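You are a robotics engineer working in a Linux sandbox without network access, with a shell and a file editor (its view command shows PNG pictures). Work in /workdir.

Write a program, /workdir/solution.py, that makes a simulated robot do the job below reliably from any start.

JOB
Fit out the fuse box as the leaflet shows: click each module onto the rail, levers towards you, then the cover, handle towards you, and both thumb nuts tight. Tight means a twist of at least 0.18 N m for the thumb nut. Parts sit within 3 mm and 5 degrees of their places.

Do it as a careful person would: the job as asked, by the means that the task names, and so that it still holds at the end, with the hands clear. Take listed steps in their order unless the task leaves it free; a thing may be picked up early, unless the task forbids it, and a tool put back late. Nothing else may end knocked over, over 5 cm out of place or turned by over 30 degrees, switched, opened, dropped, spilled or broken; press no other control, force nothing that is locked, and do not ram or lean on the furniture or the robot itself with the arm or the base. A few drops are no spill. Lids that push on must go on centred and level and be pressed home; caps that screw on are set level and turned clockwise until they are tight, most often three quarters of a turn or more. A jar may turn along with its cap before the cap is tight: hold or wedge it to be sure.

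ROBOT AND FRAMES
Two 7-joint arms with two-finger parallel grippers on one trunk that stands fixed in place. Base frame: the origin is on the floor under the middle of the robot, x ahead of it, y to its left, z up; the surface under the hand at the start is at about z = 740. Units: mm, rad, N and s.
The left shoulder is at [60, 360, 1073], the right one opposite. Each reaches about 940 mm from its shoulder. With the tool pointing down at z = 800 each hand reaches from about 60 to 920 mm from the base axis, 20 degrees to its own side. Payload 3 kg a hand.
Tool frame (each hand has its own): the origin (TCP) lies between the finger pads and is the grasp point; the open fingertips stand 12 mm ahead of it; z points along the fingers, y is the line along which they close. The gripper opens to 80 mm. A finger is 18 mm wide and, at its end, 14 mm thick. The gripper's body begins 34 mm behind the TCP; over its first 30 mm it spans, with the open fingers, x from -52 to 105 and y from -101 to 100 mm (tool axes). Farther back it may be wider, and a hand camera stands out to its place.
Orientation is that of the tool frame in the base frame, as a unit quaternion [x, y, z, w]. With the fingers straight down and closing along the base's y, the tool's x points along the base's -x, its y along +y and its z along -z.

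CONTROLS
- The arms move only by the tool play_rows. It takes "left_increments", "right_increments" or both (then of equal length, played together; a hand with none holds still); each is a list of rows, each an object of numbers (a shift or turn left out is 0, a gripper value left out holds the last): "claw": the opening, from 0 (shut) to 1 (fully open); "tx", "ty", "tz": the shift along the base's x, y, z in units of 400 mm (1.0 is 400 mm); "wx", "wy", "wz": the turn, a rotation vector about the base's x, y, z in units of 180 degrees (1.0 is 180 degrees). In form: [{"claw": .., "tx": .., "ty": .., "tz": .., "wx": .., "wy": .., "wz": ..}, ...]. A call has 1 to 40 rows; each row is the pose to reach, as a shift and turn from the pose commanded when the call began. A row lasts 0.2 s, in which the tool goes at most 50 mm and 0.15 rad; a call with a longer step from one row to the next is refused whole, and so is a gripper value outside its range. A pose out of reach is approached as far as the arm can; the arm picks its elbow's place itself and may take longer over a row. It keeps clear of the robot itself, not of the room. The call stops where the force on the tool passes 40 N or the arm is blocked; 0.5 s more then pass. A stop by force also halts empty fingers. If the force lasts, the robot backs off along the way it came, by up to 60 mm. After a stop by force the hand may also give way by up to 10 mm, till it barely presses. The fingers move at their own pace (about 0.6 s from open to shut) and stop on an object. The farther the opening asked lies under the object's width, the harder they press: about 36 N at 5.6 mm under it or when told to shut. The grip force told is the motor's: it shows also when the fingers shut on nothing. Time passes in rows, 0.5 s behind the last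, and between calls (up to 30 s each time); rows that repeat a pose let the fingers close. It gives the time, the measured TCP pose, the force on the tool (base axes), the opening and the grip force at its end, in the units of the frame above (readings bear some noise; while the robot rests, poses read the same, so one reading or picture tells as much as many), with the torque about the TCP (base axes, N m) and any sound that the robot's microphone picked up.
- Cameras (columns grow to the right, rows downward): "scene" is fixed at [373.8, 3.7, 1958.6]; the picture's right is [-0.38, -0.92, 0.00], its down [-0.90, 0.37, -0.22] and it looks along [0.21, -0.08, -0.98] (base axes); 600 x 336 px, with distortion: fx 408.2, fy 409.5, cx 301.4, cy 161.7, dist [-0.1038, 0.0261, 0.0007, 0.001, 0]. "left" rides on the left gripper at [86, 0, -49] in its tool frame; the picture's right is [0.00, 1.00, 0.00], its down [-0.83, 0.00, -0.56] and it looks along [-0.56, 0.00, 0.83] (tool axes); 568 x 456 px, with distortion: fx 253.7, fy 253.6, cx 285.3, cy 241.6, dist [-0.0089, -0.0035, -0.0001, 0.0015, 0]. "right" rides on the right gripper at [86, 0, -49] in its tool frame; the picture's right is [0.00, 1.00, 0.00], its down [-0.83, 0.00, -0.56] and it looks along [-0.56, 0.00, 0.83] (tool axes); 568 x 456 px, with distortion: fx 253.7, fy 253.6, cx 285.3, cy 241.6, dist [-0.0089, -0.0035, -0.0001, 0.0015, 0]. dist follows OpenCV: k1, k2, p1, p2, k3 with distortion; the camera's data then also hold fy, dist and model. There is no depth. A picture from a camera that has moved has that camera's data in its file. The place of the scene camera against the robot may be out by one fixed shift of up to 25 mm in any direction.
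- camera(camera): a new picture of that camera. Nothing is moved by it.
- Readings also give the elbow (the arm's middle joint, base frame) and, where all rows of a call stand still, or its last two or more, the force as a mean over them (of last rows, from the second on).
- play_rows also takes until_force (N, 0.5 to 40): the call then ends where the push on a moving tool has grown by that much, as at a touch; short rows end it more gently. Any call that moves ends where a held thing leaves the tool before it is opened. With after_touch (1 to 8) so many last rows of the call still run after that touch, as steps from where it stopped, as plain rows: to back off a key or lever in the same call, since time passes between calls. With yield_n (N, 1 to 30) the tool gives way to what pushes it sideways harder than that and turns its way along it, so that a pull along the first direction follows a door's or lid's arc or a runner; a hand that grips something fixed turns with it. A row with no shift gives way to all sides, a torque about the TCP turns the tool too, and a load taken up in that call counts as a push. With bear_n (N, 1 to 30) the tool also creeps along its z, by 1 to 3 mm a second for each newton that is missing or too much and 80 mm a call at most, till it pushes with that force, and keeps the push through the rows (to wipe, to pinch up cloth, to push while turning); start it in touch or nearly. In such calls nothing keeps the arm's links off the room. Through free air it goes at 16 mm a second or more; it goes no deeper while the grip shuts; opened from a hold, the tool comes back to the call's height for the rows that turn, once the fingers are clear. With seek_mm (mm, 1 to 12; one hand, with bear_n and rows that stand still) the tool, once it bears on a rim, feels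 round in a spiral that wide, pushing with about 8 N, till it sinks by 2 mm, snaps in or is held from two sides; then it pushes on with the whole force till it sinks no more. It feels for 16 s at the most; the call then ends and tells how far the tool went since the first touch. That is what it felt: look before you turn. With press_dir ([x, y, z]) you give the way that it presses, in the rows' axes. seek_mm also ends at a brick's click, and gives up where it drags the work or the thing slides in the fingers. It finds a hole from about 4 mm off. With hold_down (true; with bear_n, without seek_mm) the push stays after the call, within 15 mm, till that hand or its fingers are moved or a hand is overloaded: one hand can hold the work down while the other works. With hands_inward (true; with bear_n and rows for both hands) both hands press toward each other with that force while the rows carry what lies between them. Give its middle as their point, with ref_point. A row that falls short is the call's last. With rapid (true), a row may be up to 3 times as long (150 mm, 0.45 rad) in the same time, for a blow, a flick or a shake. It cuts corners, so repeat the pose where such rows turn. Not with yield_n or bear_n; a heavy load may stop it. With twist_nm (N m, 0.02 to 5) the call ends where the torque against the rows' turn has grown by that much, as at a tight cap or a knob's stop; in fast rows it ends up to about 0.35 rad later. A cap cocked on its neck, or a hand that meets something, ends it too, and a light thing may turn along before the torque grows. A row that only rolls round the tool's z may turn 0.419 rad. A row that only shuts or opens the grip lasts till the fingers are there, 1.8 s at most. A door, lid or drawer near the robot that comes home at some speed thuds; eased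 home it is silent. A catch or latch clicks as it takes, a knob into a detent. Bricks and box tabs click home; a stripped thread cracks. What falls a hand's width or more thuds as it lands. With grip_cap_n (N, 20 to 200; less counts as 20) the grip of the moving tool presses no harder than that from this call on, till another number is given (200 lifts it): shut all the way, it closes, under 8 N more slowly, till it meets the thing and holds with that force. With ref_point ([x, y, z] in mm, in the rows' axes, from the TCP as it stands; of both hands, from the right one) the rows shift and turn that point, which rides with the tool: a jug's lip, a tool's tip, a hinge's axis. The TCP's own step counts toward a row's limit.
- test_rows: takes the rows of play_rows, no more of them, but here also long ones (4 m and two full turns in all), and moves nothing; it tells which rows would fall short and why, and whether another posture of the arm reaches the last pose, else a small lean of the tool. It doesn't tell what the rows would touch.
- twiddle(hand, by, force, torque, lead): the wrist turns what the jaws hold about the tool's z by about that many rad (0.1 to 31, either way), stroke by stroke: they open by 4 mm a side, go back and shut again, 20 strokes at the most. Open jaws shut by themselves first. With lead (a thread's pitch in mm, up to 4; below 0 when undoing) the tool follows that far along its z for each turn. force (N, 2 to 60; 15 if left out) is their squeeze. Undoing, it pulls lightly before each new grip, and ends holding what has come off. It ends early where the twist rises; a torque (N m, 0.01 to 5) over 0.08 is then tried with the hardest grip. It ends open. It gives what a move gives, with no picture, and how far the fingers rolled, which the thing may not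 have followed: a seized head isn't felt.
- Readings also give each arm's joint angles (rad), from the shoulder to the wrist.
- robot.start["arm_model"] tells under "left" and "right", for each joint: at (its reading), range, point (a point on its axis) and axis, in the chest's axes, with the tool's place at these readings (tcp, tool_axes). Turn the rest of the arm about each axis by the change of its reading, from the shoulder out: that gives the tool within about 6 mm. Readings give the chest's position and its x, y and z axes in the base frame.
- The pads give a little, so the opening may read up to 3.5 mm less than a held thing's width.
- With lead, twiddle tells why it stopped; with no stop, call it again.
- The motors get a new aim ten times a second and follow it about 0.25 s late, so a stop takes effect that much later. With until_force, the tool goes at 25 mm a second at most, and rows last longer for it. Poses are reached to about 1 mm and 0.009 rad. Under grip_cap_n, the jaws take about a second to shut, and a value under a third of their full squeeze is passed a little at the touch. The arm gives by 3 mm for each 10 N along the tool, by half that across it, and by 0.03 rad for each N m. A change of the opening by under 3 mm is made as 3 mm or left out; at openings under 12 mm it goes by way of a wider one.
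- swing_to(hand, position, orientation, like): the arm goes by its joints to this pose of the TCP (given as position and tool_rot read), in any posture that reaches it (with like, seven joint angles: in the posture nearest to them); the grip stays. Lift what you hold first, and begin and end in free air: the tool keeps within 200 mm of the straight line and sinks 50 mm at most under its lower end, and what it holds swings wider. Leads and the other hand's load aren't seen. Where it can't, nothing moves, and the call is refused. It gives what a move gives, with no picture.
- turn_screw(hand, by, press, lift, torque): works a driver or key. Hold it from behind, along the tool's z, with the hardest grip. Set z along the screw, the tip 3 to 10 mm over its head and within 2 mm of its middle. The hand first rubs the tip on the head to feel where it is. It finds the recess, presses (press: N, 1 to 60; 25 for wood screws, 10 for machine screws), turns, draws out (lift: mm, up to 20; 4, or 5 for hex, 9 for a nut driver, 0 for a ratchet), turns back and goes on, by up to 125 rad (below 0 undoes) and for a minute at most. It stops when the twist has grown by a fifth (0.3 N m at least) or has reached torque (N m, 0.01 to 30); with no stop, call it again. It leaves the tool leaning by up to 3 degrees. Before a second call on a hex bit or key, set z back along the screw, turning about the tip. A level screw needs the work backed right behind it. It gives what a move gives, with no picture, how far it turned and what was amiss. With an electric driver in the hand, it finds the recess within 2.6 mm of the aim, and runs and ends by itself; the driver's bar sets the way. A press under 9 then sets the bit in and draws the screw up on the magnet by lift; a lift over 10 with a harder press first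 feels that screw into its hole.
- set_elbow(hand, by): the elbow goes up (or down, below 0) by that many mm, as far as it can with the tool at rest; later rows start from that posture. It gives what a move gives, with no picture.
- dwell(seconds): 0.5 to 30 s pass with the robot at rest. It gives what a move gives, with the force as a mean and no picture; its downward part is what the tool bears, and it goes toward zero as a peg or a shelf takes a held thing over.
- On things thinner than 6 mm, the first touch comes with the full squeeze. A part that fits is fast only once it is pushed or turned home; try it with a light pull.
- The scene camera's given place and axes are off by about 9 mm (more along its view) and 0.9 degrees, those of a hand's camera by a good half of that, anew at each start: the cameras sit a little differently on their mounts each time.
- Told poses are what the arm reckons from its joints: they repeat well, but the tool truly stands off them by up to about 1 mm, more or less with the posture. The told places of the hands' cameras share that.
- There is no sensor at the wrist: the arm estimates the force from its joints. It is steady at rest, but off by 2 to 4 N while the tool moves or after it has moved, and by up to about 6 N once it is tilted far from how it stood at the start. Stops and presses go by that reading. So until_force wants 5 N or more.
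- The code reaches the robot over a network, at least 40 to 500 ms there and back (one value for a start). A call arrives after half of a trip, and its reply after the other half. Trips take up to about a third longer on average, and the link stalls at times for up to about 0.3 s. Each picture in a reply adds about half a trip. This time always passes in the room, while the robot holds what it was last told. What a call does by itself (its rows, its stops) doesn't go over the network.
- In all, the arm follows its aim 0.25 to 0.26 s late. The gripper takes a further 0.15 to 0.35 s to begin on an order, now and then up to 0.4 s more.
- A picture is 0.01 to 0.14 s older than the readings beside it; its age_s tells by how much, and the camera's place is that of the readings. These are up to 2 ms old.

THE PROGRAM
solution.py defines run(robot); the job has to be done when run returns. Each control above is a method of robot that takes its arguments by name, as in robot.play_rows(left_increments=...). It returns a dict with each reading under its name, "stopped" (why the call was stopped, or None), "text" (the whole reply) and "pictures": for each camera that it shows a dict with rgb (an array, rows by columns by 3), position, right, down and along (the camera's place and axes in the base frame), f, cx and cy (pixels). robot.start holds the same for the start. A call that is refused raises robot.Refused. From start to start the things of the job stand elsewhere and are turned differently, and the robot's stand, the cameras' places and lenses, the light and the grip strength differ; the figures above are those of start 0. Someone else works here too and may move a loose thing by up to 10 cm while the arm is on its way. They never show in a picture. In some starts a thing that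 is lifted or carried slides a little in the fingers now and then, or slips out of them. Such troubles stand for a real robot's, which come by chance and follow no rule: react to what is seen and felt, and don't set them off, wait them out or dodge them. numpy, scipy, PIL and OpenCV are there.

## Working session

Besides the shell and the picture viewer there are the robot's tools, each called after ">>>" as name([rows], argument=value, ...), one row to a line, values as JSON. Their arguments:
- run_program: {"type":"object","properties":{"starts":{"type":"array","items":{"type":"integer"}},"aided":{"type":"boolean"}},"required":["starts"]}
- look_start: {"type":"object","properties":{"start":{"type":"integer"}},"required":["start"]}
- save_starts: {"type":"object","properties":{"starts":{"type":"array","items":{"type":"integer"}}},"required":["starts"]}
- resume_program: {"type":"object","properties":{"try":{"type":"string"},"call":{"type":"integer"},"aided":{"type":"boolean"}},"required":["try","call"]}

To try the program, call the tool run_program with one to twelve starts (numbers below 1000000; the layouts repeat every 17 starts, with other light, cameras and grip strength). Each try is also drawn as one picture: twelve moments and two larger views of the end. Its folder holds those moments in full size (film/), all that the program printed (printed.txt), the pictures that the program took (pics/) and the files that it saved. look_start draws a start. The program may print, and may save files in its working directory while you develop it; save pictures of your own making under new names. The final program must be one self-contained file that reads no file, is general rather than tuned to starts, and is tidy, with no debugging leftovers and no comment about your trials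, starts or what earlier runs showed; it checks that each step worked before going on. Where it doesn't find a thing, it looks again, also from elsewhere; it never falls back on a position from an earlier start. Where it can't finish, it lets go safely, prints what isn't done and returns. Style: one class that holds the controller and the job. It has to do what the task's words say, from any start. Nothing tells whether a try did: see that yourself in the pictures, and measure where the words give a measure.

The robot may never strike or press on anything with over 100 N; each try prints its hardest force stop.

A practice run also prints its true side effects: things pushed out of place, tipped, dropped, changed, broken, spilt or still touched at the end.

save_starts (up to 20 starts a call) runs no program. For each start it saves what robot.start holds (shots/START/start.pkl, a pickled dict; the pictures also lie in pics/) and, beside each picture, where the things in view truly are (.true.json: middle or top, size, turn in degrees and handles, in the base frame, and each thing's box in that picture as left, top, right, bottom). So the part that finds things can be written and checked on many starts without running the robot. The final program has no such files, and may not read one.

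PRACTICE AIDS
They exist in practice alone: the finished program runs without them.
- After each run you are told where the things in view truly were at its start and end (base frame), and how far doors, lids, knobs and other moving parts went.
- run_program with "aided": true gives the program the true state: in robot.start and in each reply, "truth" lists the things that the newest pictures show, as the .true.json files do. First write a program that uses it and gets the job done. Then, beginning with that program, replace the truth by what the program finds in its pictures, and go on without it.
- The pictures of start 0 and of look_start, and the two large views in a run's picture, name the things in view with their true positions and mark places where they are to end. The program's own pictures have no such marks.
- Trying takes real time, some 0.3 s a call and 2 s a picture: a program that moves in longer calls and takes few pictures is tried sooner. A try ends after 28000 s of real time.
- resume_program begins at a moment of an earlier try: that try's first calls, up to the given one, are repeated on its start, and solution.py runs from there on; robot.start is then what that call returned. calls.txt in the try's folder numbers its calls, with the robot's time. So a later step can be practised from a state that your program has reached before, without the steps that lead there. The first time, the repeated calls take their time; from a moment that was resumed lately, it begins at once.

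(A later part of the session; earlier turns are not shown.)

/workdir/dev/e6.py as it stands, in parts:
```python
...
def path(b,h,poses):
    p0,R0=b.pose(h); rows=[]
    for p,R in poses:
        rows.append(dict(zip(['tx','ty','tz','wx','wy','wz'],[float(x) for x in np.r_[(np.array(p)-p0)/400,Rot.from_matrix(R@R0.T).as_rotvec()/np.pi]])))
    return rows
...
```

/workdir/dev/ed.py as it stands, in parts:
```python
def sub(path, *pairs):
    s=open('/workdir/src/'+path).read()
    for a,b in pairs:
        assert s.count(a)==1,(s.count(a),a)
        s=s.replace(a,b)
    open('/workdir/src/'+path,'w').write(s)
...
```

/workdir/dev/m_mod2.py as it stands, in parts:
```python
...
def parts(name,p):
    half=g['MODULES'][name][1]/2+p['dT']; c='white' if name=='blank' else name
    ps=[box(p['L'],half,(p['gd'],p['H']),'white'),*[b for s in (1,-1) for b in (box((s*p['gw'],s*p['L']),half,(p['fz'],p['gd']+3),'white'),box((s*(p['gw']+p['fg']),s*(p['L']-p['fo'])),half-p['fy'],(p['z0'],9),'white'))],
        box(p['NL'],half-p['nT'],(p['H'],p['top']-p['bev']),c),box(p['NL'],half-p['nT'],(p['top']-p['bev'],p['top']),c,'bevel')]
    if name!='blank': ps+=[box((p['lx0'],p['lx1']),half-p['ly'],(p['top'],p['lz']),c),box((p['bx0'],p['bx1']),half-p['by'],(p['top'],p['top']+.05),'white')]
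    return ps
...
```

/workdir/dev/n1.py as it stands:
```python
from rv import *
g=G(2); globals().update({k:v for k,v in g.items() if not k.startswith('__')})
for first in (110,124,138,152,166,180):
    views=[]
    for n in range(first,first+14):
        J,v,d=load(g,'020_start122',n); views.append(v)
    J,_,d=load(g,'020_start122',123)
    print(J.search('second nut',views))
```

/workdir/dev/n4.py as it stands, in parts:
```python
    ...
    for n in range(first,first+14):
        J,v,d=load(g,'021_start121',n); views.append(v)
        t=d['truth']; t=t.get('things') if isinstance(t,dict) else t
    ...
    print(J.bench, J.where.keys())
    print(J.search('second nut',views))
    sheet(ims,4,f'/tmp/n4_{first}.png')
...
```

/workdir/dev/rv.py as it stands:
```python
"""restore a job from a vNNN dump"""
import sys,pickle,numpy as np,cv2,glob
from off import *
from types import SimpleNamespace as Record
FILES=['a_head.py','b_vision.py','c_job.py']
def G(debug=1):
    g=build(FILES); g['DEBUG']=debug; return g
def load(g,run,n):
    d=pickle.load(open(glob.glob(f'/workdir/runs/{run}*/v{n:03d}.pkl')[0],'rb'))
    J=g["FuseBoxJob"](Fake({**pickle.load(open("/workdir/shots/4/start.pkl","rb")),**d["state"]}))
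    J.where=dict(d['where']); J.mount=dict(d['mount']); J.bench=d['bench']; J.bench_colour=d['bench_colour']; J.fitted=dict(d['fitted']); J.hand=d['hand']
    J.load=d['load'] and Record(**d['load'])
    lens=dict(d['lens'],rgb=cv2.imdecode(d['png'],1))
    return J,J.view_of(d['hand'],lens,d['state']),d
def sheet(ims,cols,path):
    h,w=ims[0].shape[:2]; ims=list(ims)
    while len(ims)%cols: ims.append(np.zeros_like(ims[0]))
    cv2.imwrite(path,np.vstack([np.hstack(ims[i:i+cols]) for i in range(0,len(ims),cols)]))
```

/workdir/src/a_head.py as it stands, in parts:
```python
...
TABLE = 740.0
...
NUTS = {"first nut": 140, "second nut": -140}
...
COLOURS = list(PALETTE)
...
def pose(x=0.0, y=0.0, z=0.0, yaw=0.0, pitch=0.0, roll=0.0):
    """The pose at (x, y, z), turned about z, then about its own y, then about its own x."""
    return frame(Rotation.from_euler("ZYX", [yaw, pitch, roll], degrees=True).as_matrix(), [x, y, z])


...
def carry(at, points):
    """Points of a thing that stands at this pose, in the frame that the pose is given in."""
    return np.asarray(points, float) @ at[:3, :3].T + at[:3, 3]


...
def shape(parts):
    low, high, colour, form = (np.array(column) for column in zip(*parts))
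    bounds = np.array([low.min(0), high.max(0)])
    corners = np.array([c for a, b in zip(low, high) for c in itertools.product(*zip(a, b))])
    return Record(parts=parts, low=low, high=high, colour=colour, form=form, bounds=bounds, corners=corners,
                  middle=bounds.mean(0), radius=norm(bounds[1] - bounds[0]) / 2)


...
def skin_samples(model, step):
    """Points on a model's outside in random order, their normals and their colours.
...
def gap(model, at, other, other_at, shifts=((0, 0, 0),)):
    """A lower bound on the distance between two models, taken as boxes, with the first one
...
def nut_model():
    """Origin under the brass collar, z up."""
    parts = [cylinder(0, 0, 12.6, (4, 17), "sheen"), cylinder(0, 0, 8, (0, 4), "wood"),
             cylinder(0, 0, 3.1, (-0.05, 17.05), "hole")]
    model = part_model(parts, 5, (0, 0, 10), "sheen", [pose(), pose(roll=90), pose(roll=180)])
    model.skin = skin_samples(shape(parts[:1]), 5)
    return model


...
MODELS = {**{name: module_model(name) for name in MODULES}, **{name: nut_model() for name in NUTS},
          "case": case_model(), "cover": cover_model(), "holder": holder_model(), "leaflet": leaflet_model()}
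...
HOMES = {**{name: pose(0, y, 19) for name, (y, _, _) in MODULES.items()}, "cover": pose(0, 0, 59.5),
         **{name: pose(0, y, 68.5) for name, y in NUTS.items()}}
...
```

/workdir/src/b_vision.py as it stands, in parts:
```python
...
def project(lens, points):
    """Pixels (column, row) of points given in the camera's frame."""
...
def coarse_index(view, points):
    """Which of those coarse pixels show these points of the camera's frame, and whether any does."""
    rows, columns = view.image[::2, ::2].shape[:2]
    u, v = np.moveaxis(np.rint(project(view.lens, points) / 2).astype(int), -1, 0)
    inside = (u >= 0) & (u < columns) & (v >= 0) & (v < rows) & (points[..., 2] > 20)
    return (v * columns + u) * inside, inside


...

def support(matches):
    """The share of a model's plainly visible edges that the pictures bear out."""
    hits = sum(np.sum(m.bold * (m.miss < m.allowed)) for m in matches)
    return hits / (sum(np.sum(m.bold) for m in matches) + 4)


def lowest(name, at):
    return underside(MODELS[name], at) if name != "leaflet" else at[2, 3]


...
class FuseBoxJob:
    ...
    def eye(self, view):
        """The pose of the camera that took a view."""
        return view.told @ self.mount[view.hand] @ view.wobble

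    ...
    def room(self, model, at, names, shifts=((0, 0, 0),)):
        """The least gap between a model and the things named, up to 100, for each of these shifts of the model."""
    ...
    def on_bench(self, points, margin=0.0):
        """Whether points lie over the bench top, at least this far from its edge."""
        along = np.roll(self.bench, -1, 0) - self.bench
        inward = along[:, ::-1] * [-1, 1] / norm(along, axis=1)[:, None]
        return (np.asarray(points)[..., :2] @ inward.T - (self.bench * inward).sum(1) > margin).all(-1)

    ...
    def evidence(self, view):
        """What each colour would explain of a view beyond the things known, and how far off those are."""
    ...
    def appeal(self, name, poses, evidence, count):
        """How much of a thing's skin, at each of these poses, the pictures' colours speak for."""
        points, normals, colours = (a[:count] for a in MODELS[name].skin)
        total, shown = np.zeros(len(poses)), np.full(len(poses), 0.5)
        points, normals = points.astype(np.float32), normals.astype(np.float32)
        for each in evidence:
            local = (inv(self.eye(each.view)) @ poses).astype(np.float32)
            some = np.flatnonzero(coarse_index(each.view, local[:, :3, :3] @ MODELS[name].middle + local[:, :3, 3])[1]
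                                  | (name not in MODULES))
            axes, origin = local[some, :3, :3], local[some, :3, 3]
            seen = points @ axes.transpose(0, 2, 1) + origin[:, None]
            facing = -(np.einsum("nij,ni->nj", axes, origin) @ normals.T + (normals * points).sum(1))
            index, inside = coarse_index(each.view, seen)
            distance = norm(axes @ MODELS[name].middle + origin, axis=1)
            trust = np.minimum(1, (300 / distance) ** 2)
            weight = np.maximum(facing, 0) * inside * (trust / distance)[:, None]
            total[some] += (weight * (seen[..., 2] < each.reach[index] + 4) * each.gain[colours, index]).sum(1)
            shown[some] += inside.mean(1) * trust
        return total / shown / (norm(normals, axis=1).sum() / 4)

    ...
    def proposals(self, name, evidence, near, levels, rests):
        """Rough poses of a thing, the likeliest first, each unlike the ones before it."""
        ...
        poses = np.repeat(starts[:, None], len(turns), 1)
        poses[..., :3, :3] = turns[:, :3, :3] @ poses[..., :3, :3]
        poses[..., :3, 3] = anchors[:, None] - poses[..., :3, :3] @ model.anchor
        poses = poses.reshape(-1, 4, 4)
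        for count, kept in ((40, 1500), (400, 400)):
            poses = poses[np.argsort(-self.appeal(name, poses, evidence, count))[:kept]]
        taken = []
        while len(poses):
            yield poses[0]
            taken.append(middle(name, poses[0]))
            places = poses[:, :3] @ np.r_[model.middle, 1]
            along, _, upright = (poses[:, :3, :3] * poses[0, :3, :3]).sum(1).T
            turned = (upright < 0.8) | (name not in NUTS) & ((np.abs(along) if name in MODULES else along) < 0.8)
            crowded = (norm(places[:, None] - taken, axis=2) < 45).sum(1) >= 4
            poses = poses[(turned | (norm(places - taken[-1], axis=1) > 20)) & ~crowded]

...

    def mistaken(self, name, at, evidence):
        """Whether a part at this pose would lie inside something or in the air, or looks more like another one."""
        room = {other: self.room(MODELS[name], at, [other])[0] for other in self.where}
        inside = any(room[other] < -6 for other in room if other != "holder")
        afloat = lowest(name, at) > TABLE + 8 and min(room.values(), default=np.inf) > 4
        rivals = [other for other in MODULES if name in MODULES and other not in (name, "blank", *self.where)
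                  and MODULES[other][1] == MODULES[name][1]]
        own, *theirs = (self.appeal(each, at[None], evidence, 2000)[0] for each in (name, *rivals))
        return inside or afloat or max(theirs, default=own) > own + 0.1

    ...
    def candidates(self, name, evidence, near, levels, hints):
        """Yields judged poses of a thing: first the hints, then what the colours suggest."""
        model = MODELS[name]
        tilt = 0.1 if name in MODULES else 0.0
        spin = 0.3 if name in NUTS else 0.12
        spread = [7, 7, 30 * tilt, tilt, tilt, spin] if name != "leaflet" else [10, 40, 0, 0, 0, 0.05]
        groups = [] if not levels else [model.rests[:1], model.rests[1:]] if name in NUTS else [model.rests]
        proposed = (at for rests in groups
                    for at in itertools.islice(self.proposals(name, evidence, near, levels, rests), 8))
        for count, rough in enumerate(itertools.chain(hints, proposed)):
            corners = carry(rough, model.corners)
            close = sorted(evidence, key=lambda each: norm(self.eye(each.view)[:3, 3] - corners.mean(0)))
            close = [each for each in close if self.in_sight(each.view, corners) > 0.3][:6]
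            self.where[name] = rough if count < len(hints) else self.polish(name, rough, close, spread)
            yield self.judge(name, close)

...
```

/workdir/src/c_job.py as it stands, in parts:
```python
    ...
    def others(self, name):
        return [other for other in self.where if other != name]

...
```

View /tmp/n4_31.png

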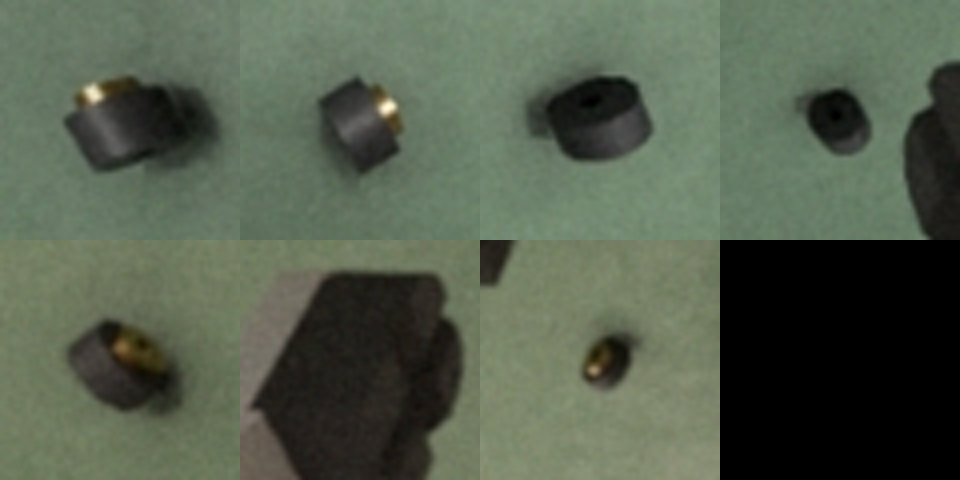

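```bash
cd /workdir/dev; export OMP_NUM_THREADS=1 OPENBLAS_NUM_THREADS=1; cat > n5.py <<'E'
from rv import *
g=G(2); globals().update({k:v for k,v in g.items() if not k.startswith('__')})
np.set_printoptions(precision=2,suppress=True,linewidth=200)
J,_,d=load(g,'021_start121',44)
J.where.pop('second nut',None)
print(J.bench_colour)
for n in (34,35,36,37,42,44):
    _,v,d=load(g,'021_start121',n)
    e=J.evidence(v)
    p=project(v.lens,carry(inv(J.eye(v)),[433,-116,752])); u,w=(p/2).round().astype(int)
    im=v.image[::2,::2]; H,W=im.shape[:2]
    balance = 115 * np.array([0.82, 1, 0.87]) / J.bench_colour[v.hand]
    px=im[w-2:w+3,u-2:u+3].reshape(-1,3)
    L=np.log((px*balance+8)/123)
    print(n,v.hand,'rgb',np.median(px,0),'r-g',np.percentile(L[:,0]-L[:,1],[20,50,80]),'b-g',np.percentile(L[:,2]-L[:,1],[20,50,80]),'light',np.median(L.max(1)))
    k=COLOURS.index('sheen')
    print('   like',np.median(v.colours[k].reshape(H,W)[w-2:w+3,u-2:u+3]),'gain',np.median(e.gain[k].reshape(H,W)[w-2:w+3,u-2:u+3]))
    px=im[w-14:w-10,u-14:u+14].reshape(-1,3); L=np.log((px*balance+8)/123)
    print('   bench near',np.median(px,0),np.median(L[:,0]-L[:,1]),np.median(L[:,2]-L[:,1]))
E
python3 n5.py
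```

```text
{'left': array([89.51, 99.22, 75.77], dtype=float32), 'right': array([ 94.92, 115.14,  93.32], dtype=float32)}
34 right rgb [56.01 54.64 53.11] r-g [-0.02  0.    0.01] b-g [0.01 0.03 0.05] light -0.6387966822533171
   like 0.96152997 gain 0.92305994
   bench near [103.87 121.42 101.76] -0.14448895946539908 -0.09621724141870822
35 right rgb [76.53 75.46 75.67] r-g [-0.01  0.01  0.05] b-g [0.02 0.04 0.05] light -0.3218758814244734
   like 0.9337714 gain 0.86754274
   bench near [114.96 135.1  113.04] -0.15484569479629276 -0.09891319120984644
36 right rgb [43.99 44.58 44.23] r-g [-0.08 -0.03 -0.01] b-g [-0.06  0.03  0.06] light -0.7973350226915005
   like 0.9746293 gain 0.94925857
   bench near [118.15 138.5  115.36] -0.15699695988795798 -0.1046565505491823
37 right rgb [20.35 23.64 20.16] r-g [-0.14 -0.1  -0.06] b-g [-0.09 -0.06 -0.01] light -1.3586885439489085
   like 0.3083862 gain -0.3832276
   bench near [104.78 125.71 102.89] -0.17594689961939528 -0.12144835891874126
42 left rgb [53.66 48.03 32.12] r-g [0.   0.06 0.12] b-g [-0.51 -0.05  0.03] light -0.6181756213453304
   like 0.23917453 gain -0.5216509
   bench near [113.79 124.78  96.77] -0.174268095704518 -0.11478535776362793
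44 left rgb [52.81 53.43 29.63] r-g [-0.07 -0.01  0.06] b-g [-0.41 -0.2  -0.09] light -0.5606440544195588
   like 0.03811968 gain -0.9280805
   bench near [119.12 129.67 101.67] -0.1708642791108613 -0.10474440348035241
```

```bash
cd /workdir/dev; export OMP_NUM_THREADS=1 OPENBLAS_NUM_THREADS=1; cat > n6.py <<'E'
from rv import *
g=G(2); globals().update({k:v for k,v in g.items() if not k.startswith('__')})
np.set_printoptions(precision=2,suppress=True,linewidth=200)
J,_,d=load(g,'021_start121',44)
J.where.pop('second nut',None)
ev=[J.evidence(load(g,'021_start121',n)[1]) for n in range(31,45)]
model=MODELS['second nut']
cells = np.mgrid[200:1200:7, -1000:1000:7].reshape(2, -1).T
cells=cells[J.on_bench(cells)]
spots=np.c_[cells,np.full(len(cells),752.6)]
for mode in (0,1):
    total, shown = 0, 0.5
    for each in ev:
        seen = carry(inv(J.eye(each.view)), spots)
        index, inside = coarse_index(each.view, seen)
        inside &= seen[:, 2] < each.reach[index] + 15
        w=inside*(np.minimum(1,(300/norm(seen,axis=1))**2) if mode else 1)
        total, shown = total + w * np.maximum(each.gain[model.anchor_colour, index], -0.5), shown + w
    gain=total/shown
    near=norm(cells-[433,-116],axis=1)<10
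    print(gain[near], gain.max(), cells[np.argsort(-gain)[:5]].tolist(), (gain>gain[near].max()).sum())
at=pose(433,-116,752.6,0)@pose(roll=90)@pose(z=-10)
ps=np.array([pose(433,-116,752.6,y)@pose(roll=90)@pose(z=-10) for y in range(0,360,20)])
print(J.appeal('second nut',ps,ev,400))
E
python3 n6.py
```

```text
[ 0.21  0.37  0.24 -0.1   0.47  0.23] 0.6543683211008707 [[655, 190], [711, 281], [690, 15], [676, -237], [767, 302]] 31
[ 0.44  0.59  0.45 -0.11  0.67  0.44] 0.6699723195320237 [[438, -118], [690, 15], [655, 190], [760, 344], [431, -125]] 0
[ 0.09  0.11  0.09  0.07  0.05  0.02  0.01 -0.02  0.02  0.07  0.07  0.06  0.04  0.    0.04  0.02  0.    0.02]
```

```bash
cd /workdir/dev; cat t5.py; cat off.py; cat ed.py; ls; ls ../runs | tail -30
```

```text
from off import *
g=build(['a_head.py','b_vision.py','c_job.py']); globals().update({k:v for k,v in g.items() if not k.startswith('__')})
import os; g['DEBUG']=int(os.environ.get('D',0))
for k in map(int,sys.argv[1:]):
    t0=time.time(); P=pics(k); J=FuseBoxJob(Fake(pickle.load(open('/workdir/shots/4/start.pkl','rb')))); V=[J.view_of(handof(d),d,d['state']) for d in P]
    G,_,_=pickle.load(open(f'/tmp/gt{k}.pkl','rb')); tours=[0]
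    def tour(v):
        tours[0]+=1
        return V
    J.tour=tour
    ok=J.survey(['case',*HOMES])
    err={}
    for n,a in J.where.items():
        if n in NUTS: e=min(norm(a[:3,3]-G[q][:3,3]) for q in NUTS); r=slant(a[:3,2])
        else:
            e=norm(middle(n,a)-middle(n,G[n])); r=np.degrees(norm(offset(a,G[n])[3:]))
            if n=='blank': r=min(r,np.degrees(norm(offset(a@pose(yaw=180),G[n])[3:])))
        if e>(1.5 if n!='leaflet' else 10) or r>2: err[n]=(round(float(e),1),round(float(r)))
    print(k,ok,tours,'missing',set(MODELS)-set(J.where),'err',err,'t',round(time.time()-t0),flush=True)
    pickle.dump((J.where,J.mount,J.bench,J.bench_colour),open(f'/tmp/est{k}.pkl','wb'))
import sys,pickle,glob,time,numpy as np,cv2
np.set_printoptions(precision=2,suppress=True,linewidth=220)
def build(files):
    src=''.join(open('/workdir/src/'+f).read() for f in files); g={}; exec(compile(src,'sol','exec'),g); return g
class Fake:
    class Refused(Exception): pass
    def __init__(s,start): s.start=start
def folder(k): return glob.glob(f'/workdir/runs/00[89]_start{k}/')[0]
def pics(k): return [pickle.load(open(p,'rb')) for p in sorted(glob.glob(folder(k)+'p0*.pkl'))]
def handof(d): return 'left' if np.linalg.norm(np.array(d['position'])-d['state']['left_position'])<150 else 'right'
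def truthposes(g,truths):
    T={}
    for t in truths: T[t['name']+(str(round(t['centre'][0]/5)) if 'nut' in t['name'] else '')]=t
    pose=g['pose']; W={}; nuts=list(g['NUTS'])
    for n,t in T.items():
        x,y,z=t['centre']; yaw=t['yaw']+90
        if 'case' in n: W['case']=pose(x,y,740,yaw)
        elif 'cover' in n: W['cover']=pose(x,y,t['foot_top_z'][0],yaw)
        elif 'holder' in n: W['holder']=pose(x,y,740,yaw)
        elif 'leaflet' in n: W['leaflet']=pose(x,y,740,yaw)@pose(-96,0,0,pitch=20)
        elif 'nut' in n:
            if nuts: W[nuts.pop(0)]=pose(x,y,t['foot_top_z'][0])
        else:
            k=n.split()[0]; h=34 if k=='blank' else 37.5
            if t['tilt']<20: W[k]=pose(x,y,z-h,yaw)
            else: W[k]=[pose(x,y,z,t['yaw']+s*r,0,r)@pose(0,0,-h) for r in (90,-90) for s in (1,-1)]
    return W
def draw(g,J,v,names=None,scale=2,rot=True):
    im=cv2.resize(np.asarray(v.lens['rgb'])[:,:,::-1].copy(),None,fx=scale,fy=scale,interpolation=cv2.INTER_CUBIC)
    for n in names or J.where:
        m=J.match_edges(v,n,2)
        if m is None: continue
        uv=g['project'](v.lens,g['carry'](np.linalg.inv(J.eye(v))@J.where[n],m.points))
        for u,e in zip(uv,m.miss): cv2.circle(im,tuple(int(x) for x in np.round((u+.5)*scale-.5)),1,(0,255,255) if e<1 else (0,0,255),-1)
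    return cv2.rotate(im,cv2.ROTATE_180) if rot else im
def sub(path, *pairs):
    s=open('/workdir/src/'+path).read()
    for a,b in pairs:
        assert s.count(a)==1,(s.count(a),a)
        s=s.replace(a,b)
    open('/workdir/src/'+path,'w').write(s)
def method(path, name, new):
    """replace a whole method (or delete it with new='')"""
    s=open('/workdir/src/'+path).read()
    i=s.index(f'    def {name}(')
    ends=[j for j in (s.find('\n    def ',i), s.find('\n    # ---',i), s.find('\n\ndef ',i)) if j>0]
    j=min(ends) if ends else len(s)
    s=s[:i]+new.strip('\n')+'\n'+s[j:] if new else s[:i]+s[j+1:]
    open('/workdir/src/'+path,'w').write(s)
ba1.py
base.py
dry.py
e1.py
e2.py
e3.py
e4.py
e5.py
e6.py
ed.py
fc.py
flip.py
geo.py
jumps.py
k1.py
k2.py
kin.py
m_case.py
m_cov.py
m_mod.py
m_mod2.py
m_nut.py
mc.py
meas.py
mont.py
n1.py
n2.py
n3.py
n4.py
n5.py
n6.py
o1.py
o2.py
off.py
rv.py
sb.py
sb2.py
sw.py
sw2.py
t1.py
t10.py
t11.py
t12.py
t12crop.py
t13.py
t14.py
t15.py
t16.py
t17.py
t18.py
t19.py
t2.py
t3.py
t4.py
t5.py
t6.py
t7.py
t8.py
t9.py
tm.py
top.py
010_start27
011_start44
012_start44
013_start51
013_start52
013_start61
013_start66
014_start69
014_start73
014_start80
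014_start83
015_start0
016_start100
016_start89
016_start90
016_start97
017_start89
018_start89
019_start106
019_start108
019_start111
019_start116
020_start119
020_start121
020_start122
020_start128
021_start119
021_start121
021_start122
021_start128
```

```bash
cd /workdir/dev; cp -r ../src /tmp/src_021; export OMP_NUM_THREADS=1 OPENBLAS_NUM_THREADS=1; cat > /tmp/q.py <<'E'
import sys; sys.path.insert(0,'/workdir/dev')
from rv import *
g=G(0); globals().update({k:v for k,v in g.items() if not k.startswith('__')})
for n in HOMES:
    print(n, gap(MODELS[n],HOMES[n],MODELS['case'],np.eye(4)), min(gap(MODELS[n],HOMES[n],MODELS[o],HOMES[o])[0] for o in HOMES if o!=n))
E
python3 /tmp/q.py
```

```text
black [-0.05] 0.5
purple [-0.05] 0.5
blue [-0.05] 0.5
orange [-0.05] 0.5
yellow [-0.05] 0.5
green [-0.05] 0.5
blank [-0.05] 0.5
grey [-0.05] 0.5
red [-0.05] 0.5
cover [-3.05] -0.10000000000000142
first nut [-7.] -0.10000000000000142
second nut [-7.] -0.10000000000000142
```

```bash
cd /workdir/dev; export OMP_NUM_THREADS=1 OPENBLAS_NUM_THREADS=1; cat > /tmp/e.py <<'E'
import sys; sys.path.insert(0,'/workdir/dev')
from ed import *
sub('a_head.py',("""    model.skin = skin_samples(shape(parts[:1]), 5)
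""","""    skin = skin_samples(shape(parts[:1]), 5)
    model.skin = [column[skin[1][:, 2] >= 0] for column in skin]  # the collar's glint has no sure colour
"""))
sub('b_vision.py',("""                inside &= seen[:, 2] < each.reach[index] + 15
                total, shown = total + inside * np.maximum(each.gain[model.anchor_colour, index], -0.5), shown + inside
""","""                trust = (inside & (seen[:, 2] < each.reach[index] + 15)) * nearness(norm(seen, axis=1))
                total, shown = total + trust * np.maximum(each.gain[model.anchor_colour, index], -0.5), shown + trust
"""),("trust = np.minimum(1, (300 / distance) ** 2)","trust = nearness(distance)"),
("""def support(matches):""",'''def nearness(distance):
    """How much a picture counts for what it shows from that far."""
    return np.minimum(1, (300 / distance) ** 2)


def support(matches):'''),
("""    def mistaken(self, name, at, evidence):""",'''    def buried(self, name, at, depth):
        """Whether a part at this pose would reach that deep into another thing."""
        solid = [other for other in self.others(name) if other != "holder"]
        return name in HOMES and self.room(MODELS[name], at, solid)[0] < -depth

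    def mistaken(self, name, at, evidence):'''),
("""        room = {other: self.room(MODELS[name], at, [other])[0] for other in self.where}
        inside = any(room[other] < -6 for other in room if other != "holder")
        afloat = lowest(name, at) > TABLE + 8 and min(room.values(), default=np.inf) > 4
""","""        inside = self.buried(name, at, 9 if name in NUTS else 6)  # a stud may be in a nut
        afloat = lowest(name, at) > TABLE + 8 and self.room(MODELS[name], at, self.where)[0] > 4
"""),
("""        proposed = (at for rests in groups
                    for at in itertools.islice(self.proposals(name, evidence, near, levels, rests), 8))
""","""        proposed = (at for rests in groups
                    for at in itertools.islice(self.proposals(name, evidence, near, levels, rests), 8))
"""),
("""            yield poses[0]
            taken""","""            if not self.buried(name, poses[0], 12):
                yield poses[0]
            taken"""))
E
python3 /tmp/e.py; python3 n4.py | grep -v "^\[\[\|^ \[\|^[0-9]"; python3 n1.py | grep -v cand
```

```text
      cand second nut 0.19 -1.29 False [ 676.23 -238.47  813.59] [0. 0. 1.] 1
      cand second nut 0.0 0.05 True [596.27 222.96 740.05] [0. 0. 1.] -74
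      cand second nut 0.0 0.01 True [609.26 181.63 740.05] [0. 0. 1.] 40
      cand second nut 0.0 0.0 True [653.16 196.09 740.05] [-0. -0.  1.] 170
      cand second nut 0.0 0.03 True [581.67 263.38 740.05] [0. 0. 1.] 118
      cand second nut 0.0 0.01 False [740.63 295.62 740.05] [ 0. -0.  1.] -163
      cand second nut 0.0 0.0 True [634.07 279.08 740.05] [-0.  0.  1.] 32
      cand second nut 0.0 0.01 True [675.3  159.92 740.05] [-0. -0.  1.] 115
      cand second nut 0.0 -0.0 True [628.54 329.25 740.05] [-0. -0.  1.] -88
      cand second nut 0.91 0.32 False [ 428.96 -108.69  752.47] [-0. -1. -0.] -148
    found second nut 0.91 0.32 [ 429.  -108.7  752.5] [-0. -1. -0.] -148 of 10
True
      cand second nut 0.19 -1.12 False [ 676.07 -238.91  811.02] [0. 0. 1.] 2
      cand second nut 0.0 0.04 True [620.12 185.81 740.05] [ 0. -0.  1.] 112
      cand second nut 0.0 0.01 True [569.64 304.15 740.05] [0. 0. 1.] 153
      cand second nut 0.0 0.02 True [599.65 222.79 740.05] [0. 0. 1.] -133
      cand second nut 0.0 -0.01 True [583.91 257.44 740.05] [-0.  0.  1.] 27
      cand second nut 0.0 0.02 True [744.09 294.09 740.05] [0. 0. 1.] -49
      cand second nut 0.0 0.01 False [640.07 233.64 740.05] [ 0. -0.  1.] 110
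      cand second nut 0.0 0.02 False [646.13 194.53 740.05] [0. 0. 1.] -67
      cand second nut 0.0 0.0 False [627.3  271.18 740.05] [0. 0. 1.] 129
      cand second nut 0.82 0.29 False [ 428.72 -108.22  752.45] [-0.  1. -0.] 32
    found second nut 0.82 0.29 [ 428.7 -108.2  752.4] [-0.  1. -0.] 32 of 10
True
[('thumb nut', [433.0, -116.0, 752.0], 90), ('thumb nut', [666.0, 43.0, 817.0], 0)]
    found second nut 0.92 0.36 [ 669.1 -340.5  752.5] [-0.  1. -0.] 147 of 5
True
    found second nut 0.86 0.24 [ 669.  -340.8  752.4] [-0. -1. -0.] -33 of 3
True
    found second nut 0.92 0.37 [ 669.1 -340.6  752.4] [-0.  1. -0.] 148 of 3
True
    found second nut 0.87 0.31 [ 669.2 -340.   752.5] [-0.  1. -0.] 147 of 5
True
    found second nut 0.94 0.37 [ 669.1 -340.5  752.4] [-0.  1. -0.] 148 of 3
True
    found second nut 0.9 0.33 [ 669.  -340.6  752.4] [-0. -1. -0.] -33 of 4
True
```

```bash
cd /workdir/dev; export OMP_NUM_THREADS=1 OPENBLAS_NUM_THREADS=1; ls /tmp/gt*.pkl | wc -l; (python3 t5.py 17 18 19 20 21 22 23 24 25 > /tmp/t5a.txt 2>&1 &  python3 t5.py 26 27 28 29 30 31 32 33 > /tmp/t5b.txt 2>&1; wait); cat /tmp/t5a.txt /tmp/t5b.txt
```

```text
17
17 True [1] missing {'assembly'} err {} t 42
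18 True [1] missing {'assembly'} err {} t 27
19 True [1] missing {'assembly'} err {} t 34
20 True [1] missing {'assembly'} err {} t 36
21 True [1] missing {'assembly'} err {'first nut': (1.7, 0)} t 36
22 True [1] missing {'assembly'} err {'grey': (5.7, 99), 'blank': (4.8, 93)} t 58
23 True [1] missing {'assembly'} err {} t 32
24 True [1] missing {'assembly'} err {'orange': (0.9, 3), 'black': (0.8, 2)} t 42
25 True [1] missing {'assembly'} err {} t 30
26 True [1] missing {'assembly'} err {} t 36
27 True [1] missing {'assembly'} err {} t 31
28 True [1] missing {'assembly'} err {'first nut': (1.6, 0)} t 34
29 True [1] missing {'assembly'} err {'red': (1.9, 173)} t 30
30 True [1] missing {'assembly'} err {} t 46
31 True [1] missing {'assembly'} err {} t 37
32 True [1] missing {'assembly'} err {} t 41
33 True [1] missing {'assembly'} err {} t 37
```

```bash
cd /workdir/dev; export OMP_NUM_THREADS=1 OPENBLAS_NUM_THREADS=1; sed "s#^from off import \*#from off import *\nbuild=lambda fs:(lambda g:(exec(compile(''.join(open('/tmp/src_021/'+f).read() for f in fs),'s','exec'),g),g)[1])({})#" t5.py > t5old.py; (D=1 python3 t5old.py 22 29 > /tmp/t5a.txt 2>&1 & D=2 python3 t5.py 22 > /tmp/t5b.txt 2>&1; wait); grep "grey\|blank\|red\|True" /tmp/t5a.txt; echo; grep "grey\|blank\|True \[" /tmp/t5b.txt; python3 -c "
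import pickle,numpy as np
G=pickle.load(open('/tmp/gt22.pkl','rb'))[0]
for n in ('grey','blank'): print(n,G[n].round(2))"
```

```text
    found red 0.95 0.71 [808.6 131.  757. ] [ 0.   -1.    0.06] 105 of 3
    found grey 0.87 0.69 [681.1 311.4 766. ] [-0.22 -0.97 -0.  ] 39 of 3
    found blank 0.87 1.0 [626.  301.2 752. ] [ 0.09  1.   -0.  ] -82 of 3
22 True [1] missing {'assembly'} err {'grey': (5.7, 99), 'blank': (4.8, 93)} t 35
    found red 0.95 0.63 [872.6  14.8 760.5] [-0.08 -1.   -0.01] 25 of 3
    found grey 0.95 0.62 [871.9 195.7 757.5] [-0. -1. -0.] -105 of 3
    found blank 0.82 0.98 [458.4 -47.3 748.5] [-0.  1.  0.] 148 of 3
29 True [1] missing {'assembly'} err {'red': (2.0, 173)} t 23

      cand purple 0.37 -0.69 True [558.13 158.75 744.98] [ 0. -0.  1.] -167
      cand blue 0.25 -1.02 True [649.5  243.99 744.51] [0.05 0.08 1.  ] -163
      cand orange 0.33 -0.92 True [696.93  82.26 749.2 ] [0.01 0.09 1.  ] -167
      cand yellow 0.32 -0.88 True [571.66 114.15 747.06] [ 0.04 -0.01  1.  ] 11
      cand green 0.44 -0.59 True [683.32 125.75 748.97] [0.05 0.08 1.  ] -166
      cand grey 0.24 -0.62 False [656.2  240.67 737.24] [ 0.09 -0.04  1.  ] -172
      cand blank 0.42 -0.67 False [571.22  96.65 743.73] [-0.06 -0.06  1.  ] 14
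      cand grey 0.24 -0.62 False [656.2  240.67 737.24] [ 0.09 -0.04  1.  ] -172
      cand grey 0.24 -0.62 False [656.2  240.67 737.24] [ 0.09 -0.04  1.  ] -172
      cand grey 0.88 0.69 False [681.14 311.43 765.99] [-0.22 -0.97 -0.  ] 39
      cand grey 0.25 0.52 False [660.62 304.32 765.54] [-0.11  0.99 -0.04] -166
    found grey 0.88 0.69 [681.1 311.4 766. ] [-0.22 -0.97 -0.  ] 39 of 3
      cand blank 0.42 -0.67 False [571.22  96.65 743.73] [-0.06 -0.06  1.  ] 14
      cand blank 0.87 1.0 False [625.99 301.19 752.04] [ 0.09  1.   -0.01] -82
      cand blank 0.83 1.03 False [625.9  301.24 751.97] [-0.09 -1.   -0.  ] 98
    found blank 0.87 1.0 [626.  301.2 752. ] [ 0.09  1.   -0.01] -82 of 3
22 True [1] missing {'assembly'} err {'grey': (5.7, 99), 'blank': (4.8, 93)} t 39
grey [[-7.2000e-01 -9.0000e-02 -6.9000e-01  6.8492e+02]
 [ 6.8000e-01  1.2000e-01 -7.2000e-01  3.7004e+02]
 [ 1.5000e-01 -9.9000e-01 -3.0000e-02  7.6206e+02]
 [ 0.0000e+00  0.0000e+00  0.0000e+00  1.0000e+00]]
blank [[-9.9000e-01 -4.0000e-02 -1.1000e-01  5.9949e+02]
 [-1.0000e-01 -2.0000e-01  9.7000e-01  2.6547e+02]
 [-6.0000e-02  9.8000e-01  1.9000e-01  7.4241e+02]
 [ 0.0000e+00  0.0000e+00  0.0000e+00  1.0000e+00]]
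```

```bash
cd /workdir; grep -h "pressed" runs/019*/printed.txt runs/020*/printed.txt | awk '{print $3}' | sort | uniq -c; grep -h "pressed" runs/01[6-9]*/printed.txt runs/020*/printed.txt | awk '{printf "%s:%s ", $2,$3}'; echo; grep -h -B3 -A6 "pressed.*False" runs/020*/printed.txt | cut -c1-220 | head -60
```

```text
     53 True
0.17:True -0.39:True 0.79:True 0.26:True 0.76:True -0.43:True -0.49:True 0.16:True -1.3:True -0.3:True -0.09:True -0.15:True -0.03:True -0.15:True -0.13:True 0.14:True 7.05:True -2.21:True -0.01:True -0.28:True -0.93:True 0.38:True 0.35:True -0.02:True -0.43:True 0.17:True 1.74:True -0.79:True -1.24:True 2.78:True 0.84:True -0.06:True 0.25:True 0.14:True 0.13:True 0.11:True 0.89:True 1.81:True 0.45:True 0.1:True -0.03:True -0.1:True 0.06:True -0.07:True 3.5:True 0.23:True -0.36:True -0.35:True 0.03:True 1.78:True -1.29:True -1.22:True 1.35:True 0.4:True -0.53:True 0.15:True 0.04:True 0.03:True -0.32:True -0.03:True -0.56:True -2.13:True 0.4:True -2.41:True -0.47:True 0.99:True -1.31:True 0.1:True 0.48:True 0.07:True 0.13:True -0.43:True 0.15:True -0.2:True 1.51:True 1.25:True 
```

```bash
cd /workdir/dev; export OMP_NUM_THREADS=1 OPENBLAS_NUM_THREADS=1; grep -n "fitted\|astray" ../src/*.py | cut -c1-170
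```

```text
../src/a_head.py:361:    the width, the play of the open fingers, a toll for awkwardness, and whether it can be fitted from there."""
../src/b_vision.py:92:        self.fitted = {}  # part that is in its place: its pose against the case
../src/b_vision.py:389:        if name in NUTS and "cover" in self.fitted:
../src/c_job.py:19:    def note_fitted(self):
../src/c_job.py:20:        self.where.update({name: self.where["case"] @ at for name, at in self.fitted.items()})
../src/c_job.py:23:        """Looks for the case as it is now, with all that has been fitted in it; returns whether it is there."""
../src/c_job.py:25:        self.where = {name: at for name, at in self.where.items() if name not in ("case", *self.fitted)}
../src/c_job.py:26:        MODELS["assembly"] = assembly_model(self.fitted) if self.fitted else MODELS["case"]
../src/c_job.py:30:        self.note_fitted()
../src/c_job.py:38:        for name in [name for name in self.where if name not in ("case", *self.fitted)]:
../src/c_job.py:69:                self.where = {name: at for name, at in self.where.items() if name in (*self.fitted, "case", "leaflet")}
../src/c_job.py:118:        pieces = {"case": np.eye(4), **{name: at for name, at in self.fitted.items() if name in MODULES}}
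../src/c_job.py:124:            self.note_fitted()
../src/c_job.py:126:        if support(matches) < (0.3 if "cover" in self.fitted else 0.5):
../src/c_job.py:128:            self.note_fitted()
../src/c_job.py:268:        return [other for other in self.others(name) if other in HOMES and other not in self.fitted]
../src/c_job.py:538:        beside = [MODULES[other][0] - MODULES[name][0] for other in self.fitted]
../src/c_job.py:623:    def astray(self, name, turn):
../src/c_job.py:628:        """Lets go of the part just fitted and checks in a picture that it sits in its place."""
../src/c_job.py:635:        if not matches or np.mean(matches[0].miss < matches[0].allowed) < 0.68 or self.astray(name, turn) > 2.3:
../src/c_job.py:654:        installed = None  # the turn with which the part has just been fitted
../src/c_job.py:662:                if installed is not None and self.astray(name, installed) < 2.6:
../src/c_job.py:663:                    self.fitted[name] = HOMES[name] @ installed
../src/c_job.py:664:                    self.note_fitted()
../src/c_job.py:736:        missing = [name for name in HOMES if name not in self.fitted]
../src/c_job.py:737:        print(f"Not fitted: {', '.join(missing)}." if missing else "The fuse box is fitted out.")
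../src/debug.py:16:                      bench_colour=job.bench_colour, load=job.load and dict(vars(job.load)), fitted=dict(job.fitted), truth=job.readings.get("truth")),
```

```bash
cd /workdir; grep -h -B7 "pressed" runs/020_start128/printed.txt | cut -c1-150 | head -34
```

```text
      > r [ 780.1 -188.8  823.3] miss [ 0.1  0.6  2.7 -0.  -0.1 -0.1] F [-3.1  1.2  4.7] w 44.5 
      > r [ 780.1 -188.8  823. ] miss [ 0.6  0.4  2.2  0.2 -0.  -0.1] F [-5.3  2.9  8.7] w 44.5 
      > r [ 780.1 -188.8  822.2] miss [ 0.6  0.2  2.1  0.2 -0.4 -0.1] F [-3.3  3.6 11.1] w 44.5 
      > r [ 780.1 -188.8  821.3] miss [ 0.7  0.6  2.5 -0.1 -0.4 -0.1] F [-2.8  2.7 14.7] w 44.5 
      > r [ 780.1 -188.8  820.8] miss [ 1.   0.6  1.9 -0.2  0.1 -0.1] F [-3.1  4.  18.9] w 44.5 
      > r [ 780.1 -188.8  819.7] miss [1.  0.2 3.  0.2 0.1 0. ] F [-2.1  3.7 22.8] w 44.5 
      > r [ 780.1 -188.8  819.7] miss [ 0.4 -0.1  0.1  0.4 -0.2  0. ] F [ 1.2  4.3 21. ] w 44.5  heard: snap
    pressed 0.07 True
--
      > r [ 780.1 -209.8  825.4] miss [ 0.1 -0.1  1.5  0.4 -0.1 -0.1] F [-0.1  0.4  2.1] w 44.5 
      > r [ 780.1 -209.8  823.9] miss [ 0.7  0.2  2.3  0.2  0.1 -0.2] F [-3.  -0.1  4.4] w 44.5 
      > r [ 780.1 -209.8  823.2] miss [ 0.7  0.4  2.6 -0.1 -0.1 -0.2] F [-2.9  1.1  9. ] w 44.5 
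      > r [ 780.1 -209.8  822.8] miss [ 0.5  0.5  2.1 -0.1 -0.4 -0.3] F [-2.   1.  11.3] w 44.5 
      > r [ 780.1 -209.8  821.9] miss [ 0.8  0.1  2.5  0.2 -0.1 -0.1] F [-2.3  0.1 14.6] w 44.5 
      > r [ 780.1 -209.8  821.4] miss [ 1.1  0.2  2.1  0.1  0.1 -0.1] F [-3.3  0.4 17.5] w 44.5 
      > r [ 780.1 -209.8  820.5] miss [ 0.5  0.6 -0.4 -0.2 -0.2  0.1] F [ 1.2  2.2 14.6] w 44.5  heard: snap
    pressed 0.13 True
--
      > r [ 780.4 -246.6  823. ] miss [ 0.3  0.6  2.6 -0.1 -0.1 -0. ] F [-3.2 -0.2  9.3] w 44.5 
      > r [ 780.4 -246.6  822.6] miss [ 0.3  0.4  2.5  0.  -0.1 -0. ] F [-4.5  0.2 14.3] w 44.5 
      > r [ 780.4 -246.6  822.1] miss [ 0.5  0.3  1.7  0.2 -0.2  0. ] F [-3.8  2.3 15.2] w 44.5 
      > r [ 780.4 -246.6  820.8] miss [ 1.   0.2  2.7  0.2  0.1 -0. ] F [-2.7  2.  18.5] w 44.5 
      > r [ 780.4 -246.6  820.5] miss [ 0.7  0.5  2.2 -0.1 -0.1 -0. ] F [-0.4  1.9 22. ] w 44.5 
      > r [ 780.4 -246.6  819.7] miss [ 0.6  0.5  3.  -0.1 -0.1 -0. ] F [-1.3  2.3 26.8] w 44.5 
      > r [ 780.4 -246.6  819.7] miss [ 0.4  0.2  0.   0.1 -0.1  0.2] F [-1.8  4.4 27.3] w 44.9  heard: snap
    pressed -0.43 True
--
      > r [ 780.3 -263.4  823.2] miss [-0.1  0.9  2.9 -0.4 -0.1  0.2] F [-3.  -3.   6.2] w 44.5 
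      > r [ 780.3 -263.4  823.1] miss [ 0.4 -0.1  1.5  0.1 -0.1  0.2] F [-4.  -1.2  9.5] w 44.5 
      > r [ 780.3 -263.4  821.6] miss [ 0.4  0.1  2.3  0.1 -0.1  0.2] F [-4.5 -1.1 11.8] w 44.5 
      > r [ 780.3 -263.4  820.9] miss [ 0.8  0.6  2.5 -0.1 -0.1  0.1] F [-2.7 -2.1 15.9] w 44.5 
      > r [ 780.3 -263.4  820.4] miss [ 0.8  0.5  3.  -0.1 -0.1  0.1] F [-3.5 -1.3 20.1] w 44.5 
      > r [ 780.3 -263.4  820.4] miss [ 0.9  0.1  2.8  0.3  0.1 -0.1] F [-3.  -1.7 24.7] w 44.5 
      > r [ 780.3 -263.4  820.2] miss [ 0.6  0.2 -0.1  0.  -0.1 -0.1] F [-4.   1.3 23. ] w 44.5  heard: snap
```

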